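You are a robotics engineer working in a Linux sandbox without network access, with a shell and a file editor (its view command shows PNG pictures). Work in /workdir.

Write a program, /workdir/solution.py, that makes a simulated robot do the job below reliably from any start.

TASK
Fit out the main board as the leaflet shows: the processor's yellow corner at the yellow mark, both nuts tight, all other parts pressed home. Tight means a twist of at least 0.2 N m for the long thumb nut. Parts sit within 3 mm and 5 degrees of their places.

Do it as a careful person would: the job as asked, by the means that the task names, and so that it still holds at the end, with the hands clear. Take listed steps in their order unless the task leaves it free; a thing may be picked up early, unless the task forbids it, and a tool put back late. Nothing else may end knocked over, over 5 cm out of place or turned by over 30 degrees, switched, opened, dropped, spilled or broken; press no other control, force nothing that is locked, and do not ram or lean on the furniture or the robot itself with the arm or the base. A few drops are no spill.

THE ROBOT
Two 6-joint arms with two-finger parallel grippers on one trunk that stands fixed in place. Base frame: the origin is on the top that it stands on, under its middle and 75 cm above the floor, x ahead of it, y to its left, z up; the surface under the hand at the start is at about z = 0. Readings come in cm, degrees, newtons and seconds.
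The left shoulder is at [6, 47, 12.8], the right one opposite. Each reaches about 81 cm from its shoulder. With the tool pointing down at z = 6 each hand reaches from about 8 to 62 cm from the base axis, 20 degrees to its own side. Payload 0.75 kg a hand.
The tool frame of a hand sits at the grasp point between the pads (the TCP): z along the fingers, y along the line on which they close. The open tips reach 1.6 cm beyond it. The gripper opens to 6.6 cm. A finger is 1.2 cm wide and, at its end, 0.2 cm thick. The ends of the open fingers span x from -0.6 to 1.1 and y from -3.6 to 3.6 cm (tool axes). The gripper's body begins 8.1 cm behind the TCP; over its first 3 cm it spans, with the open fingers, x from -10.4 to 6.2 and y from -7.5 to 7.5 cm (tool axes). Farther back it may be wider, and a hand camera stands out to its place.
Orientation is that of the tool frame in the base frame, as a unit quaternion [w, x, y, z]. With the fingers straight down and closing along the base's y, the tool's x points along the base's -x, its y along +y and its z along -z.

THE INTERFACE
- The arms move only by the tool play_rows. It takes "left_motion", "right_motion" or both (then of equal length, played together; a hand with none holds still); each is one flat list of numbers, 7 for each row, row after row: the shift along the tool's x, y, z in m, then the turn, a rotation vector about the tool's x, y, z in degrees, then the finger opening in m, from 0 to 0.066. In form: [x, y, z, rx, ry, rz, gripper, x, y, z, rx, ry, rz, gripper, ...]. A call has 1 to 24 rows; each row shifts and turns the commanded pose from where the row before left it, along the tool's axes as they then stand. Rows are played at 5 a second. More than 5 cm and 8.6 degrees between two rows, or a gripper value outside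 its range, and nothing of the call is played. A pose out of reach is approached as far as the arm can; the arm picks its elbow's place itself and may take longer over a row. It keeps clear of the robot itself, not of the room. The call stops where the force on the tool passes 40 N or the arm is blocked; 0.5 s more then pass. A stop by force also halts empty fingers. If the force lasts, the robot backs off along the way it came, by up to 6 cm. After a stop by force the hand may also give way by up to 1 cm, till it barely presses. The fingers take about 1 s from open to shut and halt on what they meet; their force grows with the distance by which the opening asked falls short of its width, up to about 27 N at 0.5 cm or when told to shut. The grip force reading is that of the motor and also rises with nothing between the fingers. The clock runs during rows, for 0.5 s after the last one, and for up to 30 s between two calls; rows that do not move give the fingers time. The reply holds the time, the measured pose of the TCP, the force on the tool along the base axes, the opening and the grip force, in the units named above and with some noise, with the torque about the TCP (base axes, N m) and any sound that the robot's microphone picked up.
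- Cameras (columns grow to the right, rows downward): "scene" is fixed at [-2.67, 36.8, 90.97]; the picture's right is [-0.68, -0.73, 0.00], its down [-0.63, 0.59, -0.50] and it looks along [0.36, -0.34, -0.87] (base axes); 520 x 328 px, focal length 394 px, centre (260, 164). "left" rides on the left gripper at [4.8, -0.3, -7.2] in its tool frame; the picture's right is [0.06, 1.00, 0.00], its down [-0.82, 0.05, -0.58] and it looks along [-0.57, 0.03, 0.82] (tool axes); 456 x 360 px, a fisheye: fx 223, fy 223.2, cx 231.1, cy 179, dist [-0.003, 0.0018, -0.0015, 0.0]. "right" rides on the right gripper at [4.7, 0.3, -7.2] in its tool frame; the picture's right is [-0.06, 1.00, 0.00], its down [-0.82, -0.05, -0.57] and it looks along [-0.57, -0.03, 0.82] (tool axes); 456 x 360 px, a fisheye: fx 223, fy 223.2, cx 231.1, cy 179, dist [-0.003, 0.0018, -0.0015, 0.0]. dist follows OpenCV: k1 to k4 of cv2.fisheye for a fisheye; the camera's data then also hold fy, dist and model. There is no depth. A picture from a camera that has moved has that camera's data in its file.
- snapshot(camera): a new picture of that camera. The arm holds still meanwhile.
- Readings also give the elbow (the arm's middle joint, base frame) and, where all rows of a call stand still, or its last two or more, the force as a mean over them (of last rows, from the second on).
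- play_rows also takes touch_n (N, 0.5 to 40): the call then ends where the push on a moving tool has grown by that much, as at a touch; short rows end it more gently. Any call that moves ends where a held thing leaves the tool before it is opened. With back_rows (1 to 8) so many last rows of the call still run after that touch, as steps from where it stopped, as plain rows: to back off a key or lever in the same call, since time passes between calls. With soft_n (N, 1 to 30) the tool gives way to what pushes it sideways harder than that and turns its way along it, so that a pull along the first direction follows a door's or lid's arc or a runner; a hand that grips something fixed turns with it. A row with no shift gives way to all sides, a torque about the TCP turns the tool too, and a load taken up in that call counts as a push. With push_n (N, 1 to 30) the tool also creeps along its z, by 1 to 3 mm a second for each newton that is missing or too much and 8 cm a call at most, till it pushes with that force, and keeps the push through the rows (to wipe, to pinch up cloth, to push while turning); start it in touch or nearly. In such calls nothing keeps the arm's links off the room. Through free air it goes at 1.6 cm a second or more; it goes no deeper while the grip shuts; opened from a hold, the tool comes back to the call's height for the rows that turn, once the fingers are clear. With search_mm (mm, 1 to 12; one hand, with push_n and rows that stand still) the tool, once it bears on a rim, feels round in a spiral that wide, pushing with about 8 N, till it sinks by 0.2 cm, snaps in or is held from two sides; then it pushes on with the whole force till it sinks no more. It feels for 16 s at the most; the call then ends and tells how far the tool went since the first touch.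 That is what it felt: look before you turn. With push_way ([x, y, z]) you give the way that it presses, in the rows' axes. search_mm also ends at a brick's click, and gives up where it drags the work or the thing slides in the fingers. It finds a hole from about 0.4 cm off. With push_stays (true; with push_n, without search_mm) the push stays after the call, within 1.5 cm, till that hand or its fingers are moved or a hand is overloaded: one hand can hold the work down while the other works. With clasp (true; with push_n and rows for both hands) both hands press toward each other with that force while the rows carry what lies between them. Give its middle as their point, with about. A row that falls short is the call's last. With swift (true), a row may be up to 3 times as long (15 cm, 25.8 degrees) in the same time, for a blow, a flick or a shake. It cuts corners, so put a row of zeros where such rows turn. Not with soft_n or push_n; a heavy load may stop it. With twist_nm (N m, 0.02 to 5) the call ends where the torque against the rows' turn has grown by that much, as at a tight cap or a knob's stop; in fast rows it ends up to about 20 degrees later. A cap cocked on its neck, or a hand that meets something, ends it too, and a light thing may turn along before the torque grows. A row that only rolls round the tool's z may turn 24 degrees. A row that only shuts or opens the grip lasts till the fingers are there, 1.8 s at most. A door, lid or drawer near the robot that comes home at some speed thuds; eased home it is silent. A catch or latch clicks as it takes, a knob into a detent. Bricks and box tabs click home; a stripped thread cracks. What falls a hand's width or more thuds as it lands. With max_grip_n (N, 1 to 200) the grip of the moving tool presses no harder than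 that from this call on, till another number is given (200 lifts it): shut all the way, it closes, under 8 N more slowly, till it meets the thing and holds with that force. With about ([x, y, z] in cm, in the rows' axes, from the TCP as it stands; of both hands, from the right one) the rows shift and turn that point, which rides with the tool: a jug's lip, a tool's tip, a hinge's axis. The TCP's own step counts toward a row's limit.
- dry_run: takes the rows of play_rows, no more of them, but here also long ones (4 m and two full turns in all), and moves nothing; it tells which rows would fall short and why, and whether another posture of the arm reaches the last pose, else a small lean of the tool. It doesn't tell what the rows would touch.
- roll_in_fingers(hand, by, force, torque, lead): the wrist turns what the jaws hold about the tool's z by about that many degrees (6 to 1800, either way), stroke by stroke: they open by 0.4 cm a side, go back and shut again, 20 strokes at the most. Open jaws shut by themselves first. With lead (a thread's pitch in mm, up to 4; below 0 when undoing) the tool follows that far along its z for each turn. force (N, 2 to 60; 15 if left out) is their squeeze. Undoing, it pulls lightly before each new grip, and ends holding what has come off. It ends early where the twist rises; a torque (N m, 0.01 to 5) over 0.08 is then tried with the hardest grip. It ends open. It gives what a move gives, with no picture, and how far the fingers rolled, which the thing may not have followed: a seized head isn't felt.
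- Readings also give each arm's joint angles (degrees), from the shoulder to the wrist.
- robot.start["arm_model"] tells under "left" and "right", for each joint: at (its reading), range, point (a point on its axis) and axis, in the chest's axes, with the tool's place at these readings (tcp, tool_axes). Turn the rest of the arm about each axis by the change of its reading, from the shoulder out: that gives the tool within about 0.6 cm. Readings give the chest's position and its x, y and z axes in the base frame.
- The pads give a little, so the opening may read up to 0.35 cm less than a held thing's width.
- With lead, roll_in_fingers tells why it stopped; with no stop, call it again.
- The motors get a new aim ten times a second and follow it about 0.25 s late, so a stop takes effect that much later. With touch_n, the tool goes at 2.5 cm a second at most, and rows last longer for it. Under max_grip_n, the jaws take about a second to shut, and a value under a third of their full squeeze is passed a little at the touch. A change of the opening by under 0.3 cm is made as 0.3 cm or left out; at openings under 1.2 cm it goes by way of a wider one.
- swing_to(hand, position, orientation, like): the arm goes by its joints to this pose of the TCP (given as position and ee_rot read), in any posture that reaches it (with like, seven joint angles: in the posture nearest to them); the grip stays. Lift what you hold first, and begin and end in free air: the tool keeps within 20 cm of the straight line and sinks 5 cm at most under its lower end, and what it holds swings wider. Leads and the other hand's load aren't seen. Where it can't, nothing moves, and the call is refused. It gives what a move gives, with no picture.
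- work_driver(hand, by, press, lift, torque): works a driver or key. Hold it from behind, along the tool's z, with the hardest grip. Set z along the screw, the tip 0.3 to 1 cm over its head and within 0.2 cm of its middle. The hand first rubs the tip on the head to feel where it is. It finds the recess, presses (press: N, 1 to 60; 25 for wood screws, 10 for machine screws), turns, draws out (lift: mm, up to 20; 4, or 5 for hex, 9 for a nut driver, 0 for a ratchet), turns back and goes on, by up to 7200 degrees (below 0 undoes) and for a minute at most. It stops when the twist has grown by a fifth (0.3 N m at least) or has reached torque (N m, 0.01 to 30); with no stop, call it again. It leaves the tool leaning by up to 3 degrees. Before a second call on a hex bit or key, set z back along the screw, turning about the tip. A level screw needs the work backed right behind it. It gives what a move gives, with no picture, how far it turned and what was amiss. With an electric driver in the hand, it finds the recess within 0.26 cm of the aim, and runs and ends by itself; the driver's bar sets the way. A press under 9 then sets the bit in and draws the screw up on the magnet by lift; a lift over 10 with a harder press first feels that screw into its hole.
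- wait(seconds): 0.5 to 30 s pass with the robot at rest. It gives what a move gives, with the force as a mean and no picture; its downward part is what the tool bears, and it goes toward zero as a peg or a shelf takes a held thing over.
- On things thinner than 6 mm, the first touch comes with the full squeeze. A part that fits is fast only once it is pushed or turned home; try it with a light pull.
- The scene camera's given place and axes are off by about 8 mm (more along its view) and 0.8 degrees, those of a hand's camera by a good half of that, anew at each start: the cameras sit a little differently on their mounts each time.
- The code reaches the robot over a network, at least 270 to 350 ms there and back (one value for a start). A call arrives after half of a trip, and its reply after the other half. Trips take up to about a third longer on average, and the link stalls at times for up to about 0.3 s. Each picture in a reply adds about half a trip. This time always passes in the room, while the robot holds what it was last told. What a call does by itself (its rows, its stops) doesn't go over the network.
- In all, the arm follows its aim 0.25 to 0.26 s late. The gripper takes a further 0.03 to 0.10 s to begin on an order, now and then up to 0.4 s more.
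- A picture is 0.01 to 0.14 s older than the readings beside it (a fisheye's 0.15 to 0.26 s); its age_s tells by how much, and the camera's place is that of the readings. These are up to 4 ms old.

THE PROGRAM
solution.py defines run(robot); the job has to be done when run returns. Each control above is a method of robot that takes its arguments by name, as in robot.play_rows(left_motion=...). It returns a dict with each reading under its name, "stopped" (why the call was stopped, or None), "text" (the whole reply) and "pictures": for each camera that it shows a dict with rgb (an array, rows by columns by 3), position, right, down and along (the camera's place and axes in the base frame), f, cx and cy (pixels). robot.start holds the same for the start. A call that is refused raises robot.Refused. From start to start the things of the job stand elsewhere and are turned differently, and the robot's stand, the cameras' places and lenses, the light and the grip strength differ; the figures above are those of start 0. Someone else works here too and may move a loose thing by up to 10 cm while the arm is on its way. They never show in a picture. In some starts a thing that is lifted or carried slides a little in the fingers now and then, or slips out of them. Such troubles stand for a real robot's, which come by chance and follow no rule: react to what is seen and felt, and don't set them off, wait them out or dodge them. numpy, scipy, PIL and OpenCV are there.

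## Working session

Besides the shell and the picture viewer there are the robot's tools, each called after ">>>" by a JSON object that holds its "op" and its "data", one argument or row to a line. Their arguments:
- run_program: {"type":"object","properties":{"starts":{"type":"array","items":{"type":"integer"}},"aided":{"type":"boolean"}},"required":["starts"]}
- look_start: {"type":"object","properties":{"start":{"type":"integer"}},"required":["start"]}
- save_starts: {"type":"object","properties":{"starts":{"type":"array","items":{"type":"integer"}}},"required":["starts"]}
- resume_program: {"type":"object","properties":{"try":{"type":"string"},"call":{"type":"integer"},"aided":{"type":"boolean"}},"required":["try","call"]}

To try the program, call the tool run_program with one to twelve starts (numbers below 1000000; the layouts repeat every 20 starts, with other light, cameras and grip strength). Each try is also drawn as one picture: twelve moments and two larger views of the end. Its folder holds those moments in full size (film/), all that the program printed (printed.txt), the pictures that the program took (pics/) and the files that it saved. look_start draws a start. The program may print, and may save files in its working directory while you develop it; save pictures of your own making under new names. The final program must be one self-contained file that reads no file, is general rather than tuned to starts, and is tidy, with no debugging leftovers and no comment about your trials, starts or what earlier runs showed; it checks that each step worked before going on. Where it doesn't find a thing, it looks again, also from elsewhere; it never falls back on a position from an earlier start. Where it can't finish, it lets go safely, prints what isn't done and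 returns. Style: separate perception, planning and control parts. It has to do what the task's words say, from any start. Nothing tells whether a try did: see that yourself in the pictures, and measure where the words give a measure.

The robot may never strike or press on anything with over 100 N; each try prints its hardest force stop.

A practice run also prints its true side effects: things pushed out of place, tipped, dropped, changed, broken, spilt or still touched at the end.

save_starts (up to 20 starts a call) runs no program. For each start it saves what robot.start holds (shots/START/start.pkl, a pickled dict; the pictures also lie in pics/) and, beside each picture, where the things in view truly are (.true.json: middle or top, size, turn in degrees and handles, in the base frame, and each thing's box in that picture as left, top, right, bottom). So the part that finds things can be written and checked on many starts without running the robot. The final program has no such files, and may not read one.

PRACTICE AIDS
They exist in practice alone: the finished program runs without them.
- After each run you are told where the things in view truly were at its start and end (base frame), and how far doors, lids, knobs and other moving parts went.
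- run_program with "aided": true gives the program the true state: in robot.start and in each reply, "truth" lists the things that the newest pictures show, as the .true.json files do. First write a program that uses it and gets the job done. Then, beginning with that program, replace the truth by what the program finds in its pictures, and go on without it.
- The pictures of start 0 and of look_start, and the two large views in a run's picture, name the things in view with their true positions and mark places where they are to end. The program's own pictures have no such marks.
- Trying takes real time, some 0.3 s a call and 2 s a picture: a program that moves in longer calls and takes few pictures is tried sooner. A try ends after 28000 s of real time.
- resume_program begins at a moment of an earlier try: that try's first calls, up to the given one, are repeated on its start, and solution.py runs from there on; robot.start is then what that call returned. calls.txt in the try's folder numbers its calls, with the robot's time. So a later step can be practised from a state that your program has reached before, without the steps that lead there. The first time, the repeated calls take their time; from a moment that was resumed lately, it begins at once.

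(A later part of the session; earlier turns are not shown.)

>>> {"op": "run_program", "data": {
  "starts": [310,316,301,302,303,305,307,308,311,315,318,330]
}}

```text
start 310: the program ran to its end; ended at 1988 s after 747 calls; force stops 0; side effects: none; picture: runs/039_start310/film.png
truly, at the start (base frame, cm): processor middle [33.6, -16.5, 1.9], turned -90.0 degrees; heat sink middle [47.8, -22.0, 2.3], turned -90.0 degrees; processor fan middle [33.9, -27.2, 1.6], turned -123.0 degrees; long thumb nut middle [40.0, -14.5, 2.7], turned -90.0 degrees; blue memory module middle [28.0, -22.0, 2.6], turned -90.0 degrees; long thumb nut middle [38.8, -19.8, 1.8], turned 71.0 degrees; blue memory module middle [23.4, -22.0, 2.6], turned -90.0 degrees; green network card middle [53.0, 35.0, 1.3], turned 25.0 degrees; red sound card middle [34.4, 27.5, 1.6], turned 124.0 degrees; chipset cooler middle [54.3, 15.2, 1.2], turned 83.0 degrees; black beeper middle [44.4, 24.4, 1.5], turned -29.0 degrees; orange firmware module middle [43.9, 32.2, 1.7], turned 90.0 degrees; purple security module middle [53.4, 27.6, 0.8], turned 11.0 degrees; teal flash module middle [29.8, 19.4, 1.5], turned -132.0 degrees; yellow loopback plug middle [19.2, 13.3, 1.1], turned -40.0 degrees; yellow loopback plug middle [21.9, 16.8, 1.4], turned -136.0 degrees
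truly, at the end (base frame, cm): heat sink middle [39.6, -1.6, 5.4], turned -90.0 degrees; processor fan middle [39.6, -1.6, 7.3], turned -180.0 degrees; long thumb nut middle [39.7, 3.5, 6.3], turned -151.0 degrees; blue memory module middle [32.8, -1.6, 4.8], turned -90.0 degrees; long thumb nut middle [39.7, -6.5, 6.3], turned 167.0 degrees; blue memory module middle [30.0, -1.5, 4.9], turned -90.0 degrees; green network card middle [34.0, 13.0, 5.9], turned -90.0 degrees; red sound card middle [33.9, 9.9, 5.9], turned -90.0 degrees; chipset cooler middle [37.9, 7.0, 4.2], turned 0.0 degrees; black beeper middle [31.5, 7.7, 4.2], turned 2.0 degrees; orange firmware module middle [44.1, 13.4, 4.3], turned 90.0 degrees; purple security module middle [44.1, 10.2, 4.3], turned 90.0 degrees; teal flash module middle [44.1, 7.0, 4.3], turned 90.0 degrees; yellow loopback plug middle [45.6, 2.2, 4.7], turned 90.0 degrees; yellow loopback plug middle [45.6, -1.5, 4.7], turned 89.0 degrees; white loopback plug middle [45.6, -5.2, 4.7], turned 90.0 degrees
beeper: the part did not go into its socket
purple module: the part is not where it should be
All parts are in their seats.

start 316: the program ran to its end; ended at 1881 s after 734 calls; force stops 0; side effects: none; picture: runs/039_start316/film.png
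truly, at the start (base frame, cm): processor middle [33.6, -16.5, 1.9], turned -90.0 degrees; heat sink middle [52.3, -30.5, 2.3], turned 20.0 degrees; processor fan middle [37.4, -25.7, 1.6], turned 89.0 degrees; long thumb nut middle [44.8, -15.2, 1.8], turned -127.0 degrees; blue memory module middle [28.0, -22.0, 2.6], turned -90.0 degrees; long thumb nut middle [40.3, -18.4, 1.8], turned 160.0 degrees; blue memory module middle [23.4, -22.0, 2.6], turned -90.0 degrees; green network card middle [47.6, 33.4, 2.7], turned 98.0 degrees; red sound card middle [51.4, 27.3, 1.7], turned 15.0 degrees; chipset cooler middle [55.0, 4.9, 1.1], turned -131.0 degrees; black beeper middle [53.5, 20.2, 0.7], turned 96.0 degrees; orange firmware module middle [41.5, 27.5, 1.5], turned -113.0 degrees; purple security module middle [34.0, 38.0, 1.5], turned 110.0 degrees; teal flash module middle [53.6, -3.7, 1.2], turned -22.0 degrees; yellow loopback plug middle [20.1, 23.2, 1.4], turned 74.0 degrees; yellow loopback plug middle [20.9, 9.4, 1.4], turned -117.0 degrees
truly, at the end (base frame, cm): heat sink middle [39.6, -1.5, 5.4], turned 90.0 degrees; processor fan middle [39.6, -1.5, 7.3], turned -90.0 degrees; long thumb nut middle [39.6, 3.4, 6.3], turned -24.0 degrees; blue memory module middle [32.7, -1.5, 4.8], turned -90.0 degrees; long thumb nut middle [39.6, -6.6, 6.3], turned -101.0 degrees; blue memory module middle [29.9, -1.5, 4.8], turned -90.0 degrees; green network card middle [33.9, 13.0, 5.9], turned -90.0 degrees; red sound card middle [33.9, 9.9, 5.9], turned -90.0 degrees; chipset cooler middle [37.8, 6.9, 4.2], turned 179.0 degrees; black beeper middle [31.5, 7.7, 4.2], turned 91.0 degrees; orange firmware module middle [44.1, 13.3, 4.3], turned 90.0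 degrees; purple security module middle [44.0, 10.1, 4.3], turned 90.0 degrees; teal flash module middle [44.1, 6.9, 4.3], turned -90.0 degrees; yellow loopback plug middle [45.5, -1.6, 4.7], turned 90.0 degrees; yellow loopback plug middle [45.5, 2.1, 4.7], turned 90.0 degrees; white loopback plug middle [45.5, -5.3, 4.7], turned 90.0 degrees
second yellow plug: the part is not where it should be
fan: the part is not where it should be
All parts are in their seats.

start 301: the program ran to its end; ended at 1878 s after 705 calls; force stops 0; side effects: none; picture: runs/039_start301/film.png
truly, at the start (base frame, cm): processor middle [33.6, -16.5, 1.9], turned -90.0 degrees; heat sink middle [49.2, -29.5, 2.3], turned 105.0 degrees; processor fan middle [37.5, -28.5, 1.6], turned -90.0 degrees; long thumb nut middle [41.1, -12.3, 1.8], turned 82.0 degrees; blue memory module middle [28.0, -22.0, 2.6], turned -90.0 degrees; long thumb nut middle [38.0, -17.3, 1.8], turned -148.0 degrees; blue memory module middle [23.4, -22.0, 2.6], turned -90.0 degrees; green network card middle [37.5, 34.5, 1.6], turned -168.0 degrees; red sound card middle [37.7, 24.8, 2.0], turned 88.0 degrees; chipset cooler middle [49.9, 25.9, 1.9], turned -124.0 degrees; black beeper middle [41.3, 18.5, 1.5], turned -23.0 degrees; orange firmware module middle [31.0, 30.4, 1.5], turned 153.0 degrees; purple security module middle [50.8, 31.8, 1.5], turned -177.0 degrees; teal flash module middle [55.0, 22.2, 0.7], turned 94.0 degrees; yellow loopback plug middle [21.2, 32.0, 1.4], turned 0.0 degrees; yellow loopback plug middle [21.5, 24.8, 1.4], turned -117.0 degrees
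truly, at the end (base frame, cm): heat sink middle [39.5, -1.5, 5.4], turned 90.0 degrees; processor fan middle [39.5, -1.5, 7.3], turned 180.0 degrees; long thumb nut middle [39.6, -6.5, 6.3], turned 167.0 degrees; blue memory module middle [32.7, -1.5, 4.8], turned -90.0 degrees; long thumb nut middle [39.6, 3.5, 6.3], turned -27.0 degrees; blue memory module middle [29.9, -1.5, 4.9], turned -90.0 degrees; green network card middle [33.9, 13.0, 5.9], turned -90.0 degrees; red sound card middle [33.9, 10.0, 5.9], turned -90.0 degrees; chipset cooler middle [37.8, 7.0, 4.2], turned 89.0 degrees; black beeper middle [31.4, 7.8, 4.2], turned 92.0 degrees; orange firmware module middle [44.0, 13.4, 4.3], turned 89.0 degrees; purple security module middle [44.0, 10.2, 4.3], turned 90.0 degrees; white loopback plug middle [45.5, -5.1, 4.7], turned 90.0 degrees; white antistatic t-shirt middle [34.8, -47.1, 4.3], its own corners (two of the hem, then the upper outer ends) [[22.3, -47.7, 0.9], [36.8, -45.4, 0.2], [25.1, -57.6, 0.3], [26.6, -40.8, 0.1]], the middle of its top edge [47.5, -49.9, 1.3], 13% lying open; folded white t-shirt middle [37.7, 58.4, 2.9], turned -89.0 degrees; folded white t-shirt middle [39.5, 57.7, 0.9], turned -91.0 degrees
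chipset cooler: the part did not go into its socket
All parts are in their seats.

start 302: the program ran to its end; ended at 1965 s after 747 calls; force stops 0; side effects: none; picture: runs/039_start302/film.png
truly, at the start (base frame, cm): processor middle [33.6, -16.5, 1.9], turned -90.0 degrees; heat sink middle [52.9, -22.2, 2.1], turned -95.0 degrees; processor fan middle [33.8, -26.3, 1.6], turned 56.0 degrees; long thumb nut middle [43.3, -13.4, 1.8], turned -148.0 degrees; blue memory module middle [28.0, -22.0, 2.6], turned -90.0 degrees; long thumb nut middle [40.0, -19.7, 2.7], turned -90.0 degrees; blue memory module middle [23.4, -22.0, 2.6], turned -90.0 degrees; green network card middle [52.5, 30.1, 1.4], turned 0.0 degrees; red sound card middle [38.2, 26.8, 1.5], turned -38.0 degrees; chipset cooler middle [44.4, 24.0, 1.9], turned -105.0 degrees; black beeper middle [55.9, 22.1, 0.7], turned -145.0 degrees; orange firmware module middle [36.6, 34.2, 1.5], turned 134.0 degrees; purple security module middle [30.9, 31.2, 1.5], turned -78.0 degrees; teal flash module middle [54.2, 4.2, 0.7], turned -15.0 degrees; yellow loopback plug middle [16.5, 14.4, 0.6], turned -166.0 degrees; yellow loopback plug middle [16.9, 20.6, 0.6], turned 3.0 degrees
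truly, at the end (base frame, cm): heat sink middle [39.7, -1.4, 5.4], turned -90.0 degrees; processor fan middle [39.7, -1.4, 7.3], turned 0.0 degrees; long thumb nut middle [39.6, -6.5, 6.3], turned 149.0 degrees; blue memory module middle [32.7, -1.5, 4.8], turned -90.0 degrees; long thumb nut middle [39.6, 3.5, 6.3], turned -69.0 degrees; blue memory module middle [29.9, -1.5, 4.9], turned -90.0 degrees; green network card middle [34.0, 13.0, 5.9], turned -90.0 degrees; red sound card middle [33.9, 10.0, 6.0], turned -90.0 degrees; chipset cooler middle [37.8, 7.0, 4.2], turned -1.0 degrees; black beeper middle [31.4, 7.7, 4.2], turned -178.0 degrees; orange firmware module middle [44.0, 13.4, 4.3], turned 90.0 degrees; purple security module middle [44.0, 10.2, 4.3], turned 90.0 degrees; teal flash module middle [44.0, 7.0, 4.3], turned 90.0 degrees; yellow loopback plug middle [45.5, 2.2, 4.7], turned 90.0 degrees; yellow loopback plug middle [45.5, -1.5, 4.7], turned 90.0 degrees; white loopback plug middle [45.5, -5.2, 4.7], turned 90.0 degrees
beeper: the hand was stopped
white plug: the part is not where it should be
first nut: the part is not where it should be
red card: the fingers did not meet the part as they should
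All parts are in their seats.

start 303: the program ran to its end; ended at 2227 s after 810 calls; force stops 0; side effects: none; picture: runs/039_start303/film.png
truly, at the start (base frame, cm): processor middle [33.6, -16.5, 1.9], turned -90.0 degrees; heat sink middle [53.7, -27.0, 2.1], turned 129.0 degrees; processor fan middle [39.0, -32.8, 1.6], turned -95.0 degrees; long thumb nut middle [44.7, -13.5, 1.8], turned -91.0 degrees; blue memory module middle [28.0, -22.0, 2.6], turned -90.0 degrees; long thumb nut middle [43.8, -18.3, 1.8], turned 98.0 degrees; blue memory module middle [23.4, -22.0, 2.6], turned -90.0 degrees; green network card middle [44.5, 36.0, 3.7], turned -90.0 degrees; red sound card middle [53.7, 33.8, 1.2], turned 0.0 degrees; chipset cooler middle [55.1, 18.6, 1.2], turned -173.0 degrees; black beeper middle [50.5, 1.0, 1.5], turned -80.0 degrees; orange firmware module middle [47.4, 26.5, 1.5], turned -164.0 degrees; purple security module middle [36.8, 30.8, 1.5], turned -166.0 degrees; teal flash module middle [54.3, 1.7, 0.7], turned -57.0 degrees; yellow loopback plug middle [20.7, 30.9, 1.4], turned 29.0 degrees; yellow loopback plug middle [21.9, 1.2, 1.4], turned 48.0 degrees
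truly, at the end (base frame, cm): heat sink middle [39.7, -1.6, 5.4], turned -90.0 degrees; processor fan middle [39.7, -1.6, 7.3], turned 180.0 degrees; long thumb nut middle [39.7, 3.4, 6.3], turned -27.0 degrees; blue memory module middle [32.8, -1.5, 4.9], turned -90.0 degrees; long thumb nut middle [39.7, -6.6, 6.3], turned 168.0 degrees; blue memory module middle [30.0, -1.6, 4.8], turned -90.0 degrees; green network card middle [34.0, 12.9, 5.9], turned -90.0 degrees; red sound card middle [33.9, 9.9, 6.0], turned -90.0 degrees; chipset cooler middle [37.9, 7.0, 4.2], turned -90.0 degrees; black beeper middle [31.5, 7.7, 4.2], turned 93.0 degrees; orange firmware module middle [44.1, 13.3, 4.3], turned 90.0 degrees; purple security module middle [44.0, 10.1, 4.3], turned 90.0 degrees; teal flash module middle [44.1, 6.9, 4.3], turned 90.0 degrees; yellow loopback plug middle [45.6, 2.1, 4.7], turned 90.0 degrees; white antistatic t-shirt middle [34.8, -47.1, 4.3], its own corners (two of the hem, then the upper outer ends) [[22.3, -47.7, 0.9], [36.8, -45.4, 0.2], [25.1, -57.6, 0.3], [26.6, -40.8, 0.1]], the middle of its top edge [47.5, -49.9, 1.3], 13% lying open; folded white t-shirt middle [37.7, 58.4, 2.9], turned -89.0 degrees
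beeper: the part did not go into its socket
chipset cooler: the part is not where it should be
second yellow plug: the part is not where it should be
second yellow plug: the part is not where it should be
second memory module: the part did not go into its socket
All parts are in their seats.

start 305: the program ran to its end; ended at 1593 s after 612 calls; force stops 0; side effects: none; picture: runs/039_start305/film.png
truly, at the start (base frame, cm): processor middle [33.6, -21.5, 1.9], turned -90.0 degrees; heat sink middle [53.3, -35.3, 2.2], turned 11.0 degrees; processor fan middle [41.4, -34.8, 1.6], turned -132.0 degrees; long thumb nut middle [44.4, -18.6, 1.8], turned -85.0 degrees; blue memory module middle [28.0, -27.0, 2.6], turned -90.0 degrees; long thumb nut middle [40.0, -24.7, 2.7], turned -90.0 degrees; blue memory module middle [23.4, -27.0, 2.6], turned -90.0 degrees; green network card middle [46.4, 31.0, 2.5], turned 87.0 degrees; red sound card middle [44.5, 25.5, 3.7], turned -90.0 degrees; chipset cooler middle [43.2, 21.3, 1.9], turned 176.0 degrees; black beeper middle [55.1, 18.8, 0.7], turned -15.0 degrees; orange firmware module middle [50.8, 23.4, 1.5], turned 81.0 degrees; purple security module middle [35.1, 26.7, 1.5], turned 45.0 degrees; teal flash module middle [47.3, 21.4, 1.5], turned -78.0 degrees; yellow loopback plug middle [18.3, 23.9, 0.6], turned 162.0 degrees; yellow loopback plug middle [22.8, 7.7, 1.4], turned -92.0 degrees
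truly, at the end (base frame, cm): heat sink middle [39.6, -6.6, 5.4], turned 90.0 degrees; processor fan middle [39.6, -6.6, 7.3], turned 90.0 degrees; long thumb nut middle [39.6, -11.6, 6.3], turned 36.0 degrees; blue memory module middle [32.7, -6.5, 4.8], turned -90.0 degrees; long thumb nut middle [39.6, -1.6, 6.3], turned 128.0 degrees; blue memory module middle [29.9, -6.5, 4.9], turned -90.0 degrees; green network card middle [34.0, 7.9, 5.9], turned -90.0 degrees; red sound card middle [33.9, 4.9, 6.0], turned -90.0 degrees; chipset cooler middle [37.9, 1.9, 4.2], turned -180.0 degrees; black beeper middle [31.5, 2.7, 4.2], turned 87.0 degrees; orange firmware module middle [44.0, 8.3, 4.3], turned 90.0 degrees; purple security module middle [44.0, 5.1, 4.3], turned 90.0 degrees; yellow loopback plug middle [45.5, -6.6, 4.7], turned 90.0 degrees; white antistatic t-shirt middle [34.8, -52.1, 4.3], its own corners (two of the hem, then the upper outer ends) [[22.3, -52.7, 0.9], [36.8, -50.4, 0.2], [25.1, -62.6, 0.3], [26.6, -45.8, 0.1]], the middle of its top edge [47.5, -54.9, 1.3], 13% lying open; folded white t-shirt middle [37.7, 53.4, 2.9], turned -89.0 degrees; folded white t-shirt middle [39.5, 52.7, 0.9], turned -91.0 degrees
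All parts are in their seats.

start 307: the program ran to its end; ended at 1976 s after 767 calls; force stops 0; side effects: none; picture: runs/039_start307/film.png
truly, at the start (base frame, cm): processor middle [33.6, -16.5, 1.9], turned -90.0 degrees; heat sink middle [47.9, -30.2, 2.3], turned 177.0 degrees; processor fan middle [37.5, -28.5, 1.6], turned -90.0 degrees; long thumb nut middle [40.0, -14.5, 2.7], turned -90.0 degrees; blue memory module middle [28.0, -22.0, 2.6], turned -90.0 degrees; long thumb nut middle [40.7, -18.3, 1.8], turned -60.0 degrees; blue memory module middle [23.4, -22.0, 2.6], turned -90.0 degrees; green network card middle [53.1, 28.7, 1.3], turned 2.0 degrees; red sound card middle [37.4, 31.1, 1.5], turned 26.0 degrees; chipset cooler middle [53.6, 2.3, 1.2], turned 61.0 degrees; black beeper middle [49.3, 21.8, 1.5], turned -11.0 degrees; orange firmware module middle [47.4, 28.6, 1.5], turned 95.0 degrees; purple security module middle [32.4, 31.4, 1.5], turned -173.0 degrees; teal flash module middle [53.4, 15.2, 1.1], turned 11.0 degrees; yellow loopback plug middle [12.6, 20.4, 0.6], turned 169.0 degrees; yellow loopback plug middle [20.5, 25.1, 1.4], turned 34.0 degrees
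truly, at the end (base frame, cm): heat sink middle [39.6, -1.5, 5.4], turned -90.0 degrees; processor fan middle [39.6, -1.5, 7.3], turned 180.0 degrees; long thumb nut middle [39.7, 3.5, 6.3], turned -153.0 degrees; blue memory module middle [32.8, -1.5, 4.8], turned -90.0 degrees; long thumb nut middle [39.7, -6.5, 6.3], turned 145.0 degrees; blue memory module middle [30.0, -1.6, 4.8], turned -90.0 degrees; green network card middle [34.0, 12.9, 5.9], turned -90.0 degrees; red sound card middle [34.0, 9.9, 5.9], turned -90.0 degrees; chipset cooler middle [37.9, 7.0, 4.2], turned 0.0 degrees; black beeper middle [31.5, 7.7, 4.3], turned 3.0 degrees; orange firmware module middle [44.0, 13.4, 4.3], turned 90.0 degrees; yellow loopback plug middle [45.6, -1.5, 4.7], turned 90.0 degrees; white loopback plug middle [45.6, -5.2, 4.7], turned 90.0 degrees; white antistatic t-shirt middle [34.8, -47.1, 4.3], its own corners (two of the hem, then the upper outer ends) [[22.3, -47.7, 0.9], [36.8, -45.4, 0.2], [25.1, -57.6, 0.3], [26.6, -40.8, 0.1]], the middle of its top edge [47.5, -49.9, 1.3], 13% lying open; folded white t-shirt middle [37.7, 58.4, 2.9], turned -89.0 degrees; folded white t-shirt middle [39.5, 57.7, 0.9], turned -91.0 degrees
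chipset cooler: the part is not where it should be
first memory module: the part did not go into its socket
All parts are in their seats.

start 308: the program ran to its end; ended at 1796 s after 684 calls; force stops 0; side effects: none; picture: runs/039_start308/film.png
truly, at the start (base frame, cm): processor middle [33.6, -16.5, 1.9], turned -90.0 degrees; heat sink middle [49.4, -25.8, 2.3], turned -115.0 degrees; processor fan middle [32.5, -32.4, 1.6], turned -178.0 degrees; long thumb nut middle [44.7, -14.8, 1.8], turned -151.0 degrees; blue memory module middle [28.0, -22.0, 2.6], turned -90.0 degrees; long thumb nut middle [39.3, -16.9, 1.8], turned 59.0 degrees; blue memory module middle [23.4, -22.0, 2.6], turned -90.0 degrees; green network card middle [53.3, 30.7, 1.3], turned -19.0 degrees; red sound card middle [40.2, 27.0, 1.5], turned -99.0 degrees; chipset cooler middle [53.1, 7.1, 1.1], turned -147.0 degrees; black beeper middle [45.5, 18.9, 1.5], turned -11.0 degrees; orange firmware module middle [53.6, 37.8, 1.1], turned -5.0 degrees; purple security module middle [30.9, 28.6, 1.5], turned -54.0 degrees; teal flash module middle [37.6, 22.8, 1.5], turned -84.0 degrees; yellow loopback plug middle [27.1, 38.4, 1.4], turned -177.0 degrees; yellow loopback plug middle [14.0, 6.4, 0.6], turned 170.0 degrees
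truly, at the end (base frame, cm): heat sink middle [39.6, -1.6, 5.4], turned 90.0 degrees; processor fan middle [39.6, -1.6, 7.3], turned 90.0 degrees; long thumb nut middle [39.7, -6.6, 6.3], turned 174.0 degrees; blue memory module middle [32.8, -1.6, 4.8], turned -90.0 degrees; long thumb nut middle [39.7, 3.4, 6.3], turned -22.0 degrees; blue memory module middle [30.0, -1.6, 4.8], turned -90.0 degrees; green network card middle [34.0, 12.9, 5.9], turned -90.0 degrees; red sound card middle [34.0, 9.9, 5.9], turned -90.0 degrees; chipset cooler middle [37.9, 7.0, 4.2], turned 180.0 degrees; black beeper middle [31.5, 7.7, 4.2], turned 90.0 degrees; orange firmware module middle [44.1, 13.3, 4.3], turned 90.0 degrees; purple security module middle [44.1, 10.1, 4.3], turned 90.0 degrees; teal flash module middle [44.1, 6.9, 4.3], turned 90.0 degrees; yellow loopback plug middle [45.6, -1.5, 4.7], turned 90.0 degrees; yellow loopback plug middle [45.6, 2.1, 4.7], turned 89.0 degrees; white loopback plug middle [45.6, -5.3, 4.7], turned 90.0 degrees
first memory module: the part did not go into its socket
All parts are in their seats.

start 311: the program ran to its end; ended at 2175 s after 820 calls; force stops 0; side effects: none; picture: runs/039_start311/film.png
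truly, at the start (base frame, cm): processor middle [33.6, -16.5, 1.9], turned -90.0 degrees; heat sink middle [50.5, -22.3, 2.3], turned 139.0 degrees; processor fan middle [37.5, -28.5, 1.6], turned -90.0 degrees; long thumb nut middle [43.5, -13.3, 1.8], turned -13.0 degrees; blue memory module middle [28.0, -22.0, 2.6], turned -90.0 degrees; long thumb nut middle [38.4, -18.9, 1.8], turned 93.0 degrees; blue memory module middle [23.4, -22.0, 2.6], turned -90.0 degrees; green network card middle [39.5, 33.5, 2.5], turned -67.0 degrees; red sound card middle [51.2, 32.6, 1.7], turned -15.0 degrees; chipset cooler middle [51.0, 26.4, 1.9], turned 29.0 degrees; black beeper middle [53.4, 15.6, 0.7], turned -169.0 degrees; orange firmware module middle [32.6, 38.4, 1.5], turned 110.0 degrees; purple security module middle [39.9, 26.7, 1.5], turned 169.0 degrees; teal flash module middle [53.9, 9.0, 0.7], turned 21.0 degrees; yellow loopback plug middle [11.2, 18.6, 0.6], turned 4.0 degrees; yellow loopback plug middle [18.4, 21.0, 0.6], turned 142.0 degrees
truly, at the end (base frame, cm): heat sink middle [39.6, -1.6, 5.4], turned -90.0 degrees; processor fan middle [39.6, -1.6, 7.3], turned 179.0 degrees; long thumb nut middle [39.6, 3.5, 6.3], turned -4.0 degrees; blue memory module middle [32.7, -1.5, 4.8], turned -90.0 degrees; long thumb nut middle [39.6, -6.5, 6.3], turned 171.0 degrees; blue memory module middle [29.9, -1.5, 4.8], turned -90.0 degrees; green network card middle [33.9, 12.9, 5.9], turned -90.0 degrees; red sound card middle [33.9, 10.0, 5.9], turned -90.0 degrees; chipset cooler middle [37.9, 7.0, 4.2], turned -180.0 degrees; black beeper middle [31.4, 7.7, 4.2], turned 1.0 degrees; orange firmware module middle [44.0, 13.4, 4.3], turned 90.0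 degrees; purple security module middle [44.0, 10.2, 4.3], turned 90.0 degrees; white antistatic t-shirt middle [34.8, -47.1, 4.3], its own corners (two of the hem, then the upper outer ends) [[22.3, -47.7, 0.9], [36.8, -45.4, 0.2], [25.1, -57.6, 0.3], [26.6, -40.8, 0.1]], the middle of its top edge [47.5, -49.9, 1.3], 13% lying open; folded white t-shirt middle [37.7, 58.4, 2.9], turned -89.0 degrees; folded white t-shirt middle [39.5, 57.7, 0.9], turned -91.0 degrees; bare main board middle [37.4, 3.0, 3.2], turned -90.0 degrees
white plug: the part is not where it should be
All parts are in their seats.

start 315: the program ran to its end; ended at 2026 s after 737 calls; force stops 0; side effects: none; picture: runs/039_start315/film.png
truly, at the start (base frame, cm): processor middle [33.6, -16.5, 1.9], turned -90.0 degrees; heat sink middle [54.1, -29.8, 2.1], turned -170.0 degrees; processor fan middle [34.2, -28.7, 1.6], turned -143.0 degrees; long thumb nut middle [41.9, -13.5, 1.8], turned -18.0 degrees; blue memory module middle [28.0, -22.0, 2.6], turned -90.0 degrees; long thumb nut middle [44.4, -18.3, 1.8], turned 155.0 degrees; blue memory module middle [23.4, -22.0, 2.6], turned -90.0 degrees; green network card middle [52.6, 31.0, 1.4], turned 0.0 degrees; red sound card middle [44.1, 27.2, 2.4], turned -15.0 degrees; chipset cooler middle [54.3, 22.8, 1.2], turned -79.0 degrees; black beeper middle [44.5, 23.1, 1.5], turned -66.0 degrees; orange firmware module middle [32.0, 32.2, 1.5], turned 140.0 degrees; purple security module middle [32.3, 38.1, 1.5], turned -56.0 degrees; teal flash module middle [33.3, 25.5, 1.5], turned -105.0 degrees; yellow loopback plug middle [27.1, 31.4, 1.4], turned 67.0 degrees; yellow loopback plug middle [21.8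, 35.1, 1.4], turned 175.0 degrees
truly, at the end (base frame, cm): heat sink middle [39.6, -1.4, 5.4], turned -90.0 degrees; processor fan middle [39.6, -1.4, 7.3], turned 90.0 degrees; long thumb nut middle [39.7, 3.5, 6.3], turned -18.0 degrees; blue memory module middle [32.8, -1.5, 4.9], turned -90.0 degrees; long thumb nut middle [39.7, -6.5, 6.3], turned 151.0 degrees; blue memory module middle [30.0, -1.5, 4.8], turned -90.0 degrees; green network card middle [33.9, 13.1, 5.9], turned -90.0 degrees; red sound card middle [33.9, 10.0, 5.9], turned -90.0 degrees; chipset cooler middle [37.9, 7.0, 4.2], turned -180.0 degrees; orange firmware module middle [44.0, 13.4, 4.3], turned 90.0 degrees; purple security module middle [44.0, 10.2, 4.3], turned 90.0 degrees; teal flash module middle [44.0, 7.0, 4.3], turned 90.0 degrees; yellow loopback plug middle [45.6, -1.4, 4.7], turned 90.0 degrees; yellow loopback plug middle [45.6, 2.2, 4.7], turned 90.0 degrees; white loopback plug middle [45.6, -5.1, 4.7], turned 90.0 degrees; white antistatic t-shirt middle [34.8, -47.1, 4.3], its own corners (two of the hem, then the upper outer ends) [[22.3, -47.7, 0.9], [36.8, -45.4, 0.2], [25.1, -57.6, 0.3], [26.6, -40.8, 0.1]], the middle of its top edge [47.5, -49.9, 1.3], 13% lying open
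chipset cooler: the part is not where it should be
first yellow plug: the arm was stopped on its way
All parts are in their seats.

start 318: the program ran to its end; ended at 2189 s after 841 calls; force stops 0; side effects: none; picture: runs/039_start318/film.png
truly, at the start (base frame, cm): processor middle [33.6, -6.5, 1.9], turned -90.0 degrees; heat sink middle [50.2, -13.5, 2.3], turned -81.0 degrees; processor fan middle [34.4, -19.6, 1.6], turned -145.0 degrees; long thumb nut middle [40.0, -4.5, 2.7], turned -90.0 degrees; blue memory module middle [28.0, -12.0, 2.6], turned -90.0 degrees; long thumb nut middle [40.0, -9.7, 2.7], turned -90.0 degrees; blue memory module middle [23.4, -12.0, 2.6], turned -90.0 degrees; green network card middle [44.5, 46.0, 3.7], turned -90.0 degrees; red sound card middle [54.2, 44.4, 1.3], turned 0.0 degrees; chipset cooler middle [46.0, 29.7, 1.9], turned 86.0 degrees; black beeper middle [50.1, 32.2, 1.5], turned -117.0 degrees; orange firmware module middle [31.0, 42.7, 1.5], turned -25.0 degrees; purple security module middle [35.7, 47.1, 1.5], turned -66.0 degrees; teal flash module middle [52.8, 3.8, 1.2], turned -18.0 degrees; yellow loopback plug middle [25.0, 30.3, 1.4], turned 2.0 degrees; yellow loopback plug middle [13.6, 6.9, 0.6], turned -12.0 degrees
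truly, at the end (base frame, cm): heat sink middle [39.6, 8.5, 5.4], turned -90.0 degrees; processor fan middle [39.6, 8.5, 7.3], turned 90.0 degrees; long thumb nut middle [39.6, 13.5, 6.3], turned -102.0 degrees; blue memory module middle [32.7, 8.6, 4.8], turned -90.0 degrees; long thumb nut middle [39.6, 3.5, 6.3], turned -20.0 degrees; blue memory module middle [29.9, 8.5, 4.8], turned -90.0 degrees; green network card middle [34.0, 23.0, 5.9], turned -90.0 degrees; red sound card middle [33.9, 20.0, 5.9], turned -90.0 degrees; chipset cooler middle [37.8, 17.0, 4.2], turned 89.0 degrees; black beeper middle [31.4, 17.7, 4.2], turned -2.0 degrees; orange firmware module middle [44.0, 23.4, 4.3], turned 90.0 degrees; purple security module middle [44.0, 20.2, 4.3], turned 90.0 degrees; teal flash module middle [44.0, 17.0, 4.3], turned -90.0 degrees; yellow loopback plug middle [45.5, 8.6, 4.7], turned 90.0 degrees; yellow loopback plug middle [45.5, 12.3, 4.7], turned 90.0 degrees; white loopback plug middle [45.5, 4.9, 4.7], turned 90.0 degrees
first memory module: the fingers did not meet the part as they should
first memory module: the fingers did not meet the part as they should
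first memory module: the fingers did not meet the part as they should
first memory module: the fingers did not meet the part as they should
first memory module: the part has left the fingers
green card: the part did not go into its socket
All parts are in their seats.

start 330: the program ran to its end; ended at 2308 s after 866 calls; force stops 0; side effects: none; picture: runs/039_start330/film.png
truly, at the start (base frame, cm): processor middle [33.6, -16.5, 1.9], turned -90.0 degrees; heat sink middle [47.8, -22.0, 2.3], turned -90.0 degrees; processor fan middle [33.9, -27.2, 1.6], turned -123.0 degrees; long thumb nut middle [40.0, -14.5, 2.7], turned -90.0 degrees; blue memory module middle [28.0, -22.0, 2.6], turned -90.0 degrees; long thumb nut middle [38.8, -19.8, 1.8], turned 71.0 degrees; blue memory module middle [23.4, -22.0, 2.6], turned -90.0 degrees; green network card middle [53.0, 35.0, 1.3], turned 25.0 degrees; red sound card middle [34.4, 27.5, 1.6], turned 124.0 degrees; chipset cooler middle [54.3, 15.2, 1.2], turned 83.0 degrees; black beeper middle [44.4, 24.4, 1.5], turned -29.0 degrees; orange firmware module middle [43.9, 32.2, 1.7], turned 90.0 degrees; purple security module middle [53.4, 27.6, 0.8], turned 11.0 degrees; teal flash module middle [29.8, 19.4, 1.5], turned -132.0 degrees; yellow loopback plug middle [19.2, 13.3, 1.1], turned -40.0 degrees; yellow loopback plug middle [21.9, 16.8, 1.4], turned -136.0 degrees
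truly, at the end (base frame, cm): heat sink middle [39.5, -1.0, 5.4], turned -89.0 degrees; processor fan middle [39.5, -1.0, 7.3], turned -179.0 degrees; long thumb nut middle [39.3, 3.9, 6.3], turned -146.0 degrees; blue memory module middle [32.5, -1.2, 4.8], turned -89.0 degrees; long thumb nut middle [39.4, -6.1, 6.3], turned 151.0 degrees; blue memory module middle [29.7, -1.2, 4.9], turned -89.0 degrees; green network card middle [33.5, 13.3, 5.9], turned -89.0 degrees; red sound card middle [33.5, 10.3, 5.9], turned -89.0 degrees; chipset cooler middle [37.5, 7.4, 4.2], turned 0.0 degrees; black beeper middle [31.1, 8.0, 4.2], turned 4.0 degrees; orange firmware module middle [43.6, 13.9, 4.3], turned 91.0 degrees; purple security module middle [43.6, 10.7, 4.3], turned 90.0 degrees; teal flash module middle [43.7, 7.5, 4.3], turned 91.0 degrees; yellow loopback plug middle [45.2, 2.7, 4.7], turned 91.0 degrees; yellow loopback plug middle [45.3, -1.0, 4.7], turned 90.0 degrees; white loopback plug middle [45.3, -4.7, 4.7], turned 91.0 degrees
beeper: the part did not go into its socket
beeper: the part did not go into its socket
beeper: the part is not where it should be
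chipset cooler: the part is not where it should be
chipset cooler: the part is not where it should be
purple module: the part is not where it should be
purple module: the part is not where it should be
second yellow plug: the part is not where it should be
All parts are in their seats.
```

```bash
cd /workdir; cmp solution.py dev/built_v2.py && echo same; ls runs | tail -15; ls runs/039_start310
```

```text
same
038_start50
038_start63
038_start65
039_start301
039_start302
039_start303
039_start305
039_start307
039_start308
039_start310
039_start311
039_start315
039_start316
039_start318
039_start330
calls.txt
film
film.png
pics
printed.txt
solution.py
```

View /workdir/runs/039_start330/film.png

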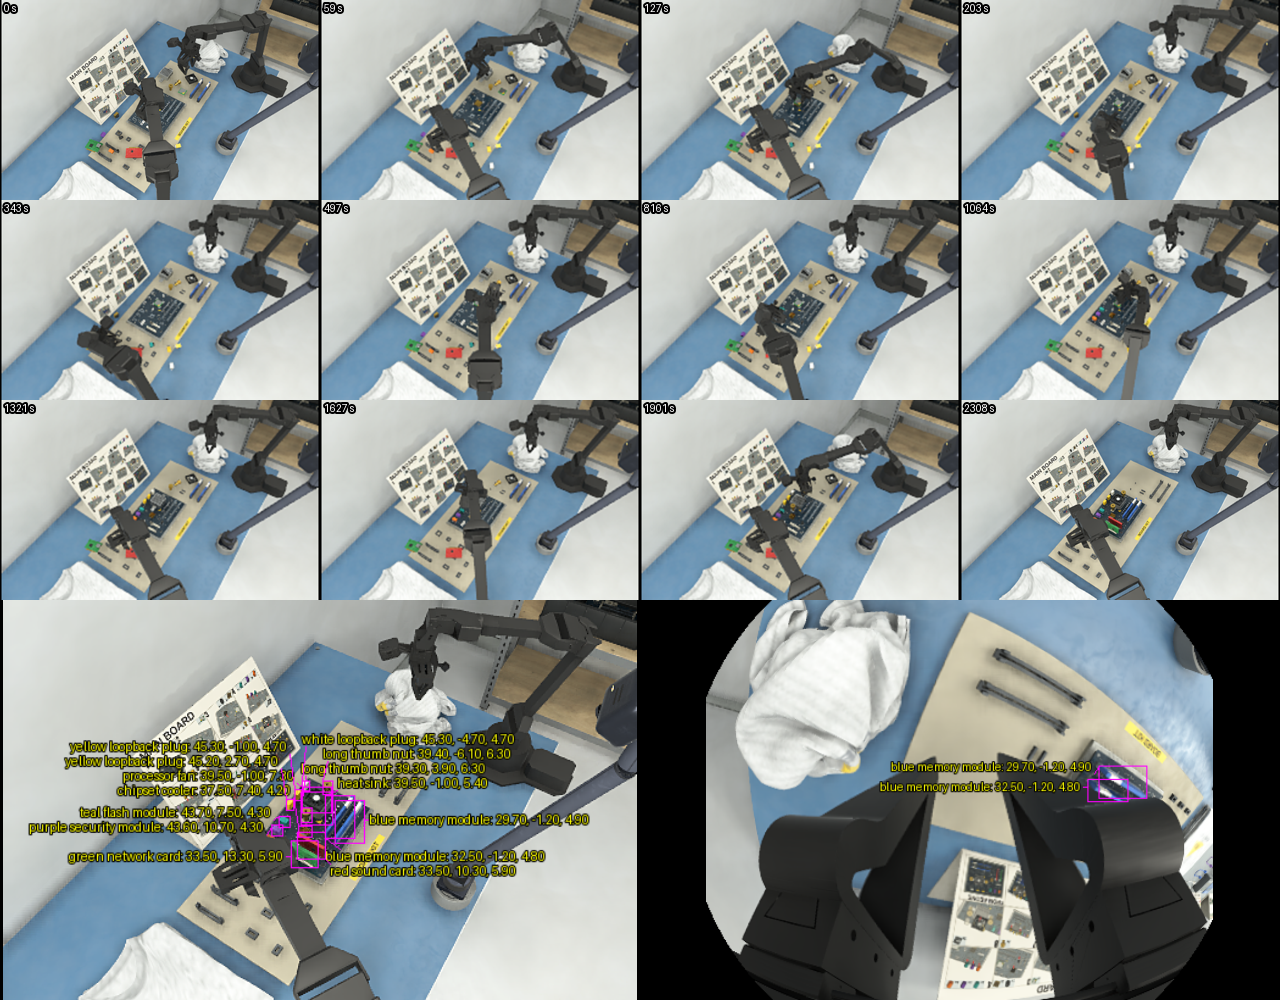

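```bash
cd /workdir; for s in 330 315 318 307; do echo == $s; cat runs/039_start$s/printed.txt | cut -c1-220 | head -60; done; ls runs/039_start330/film
```

```text
== 330
beeper: the part did not go into its socket
beeper: the part did not go into its socket
beeper: the part is not where it should be
chipset cooler: the part is not where it should be
chipset cooler: the part is not where it should be
purple module: the part is not where it should be
purple module: the part is not where it should be
second yellow plug: the part is not where it should be
All parts are in their seats.
== 315
chipset cooler: the part is not where it should be
first yellow plug: the arm was stopped on its way
All parts are in their seats.
== 318
first memory module: the fingers did not meet the part as they should
first memory module: the fingers did not meet the part as they should
first memory module: the fingers did not meet the part as they should
first memory module: the fingers did not meet the part as they should
first memory module: the part has left the fingers
green card: the part did not go into its socket
All parts are in their seats.
== 307
chipset cooler: the part is not where it should be
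first memory module: the part did not go into its socket
All parts are in their seats.
00_0s.png
01_59s.png
02_127s.png
03_203s.png
04_343s.png
05_497s.png
06_816s.png
07_1064s.png
08_1321s.png
09_1627s.png
10_1901s.png
11_2308s.png
```

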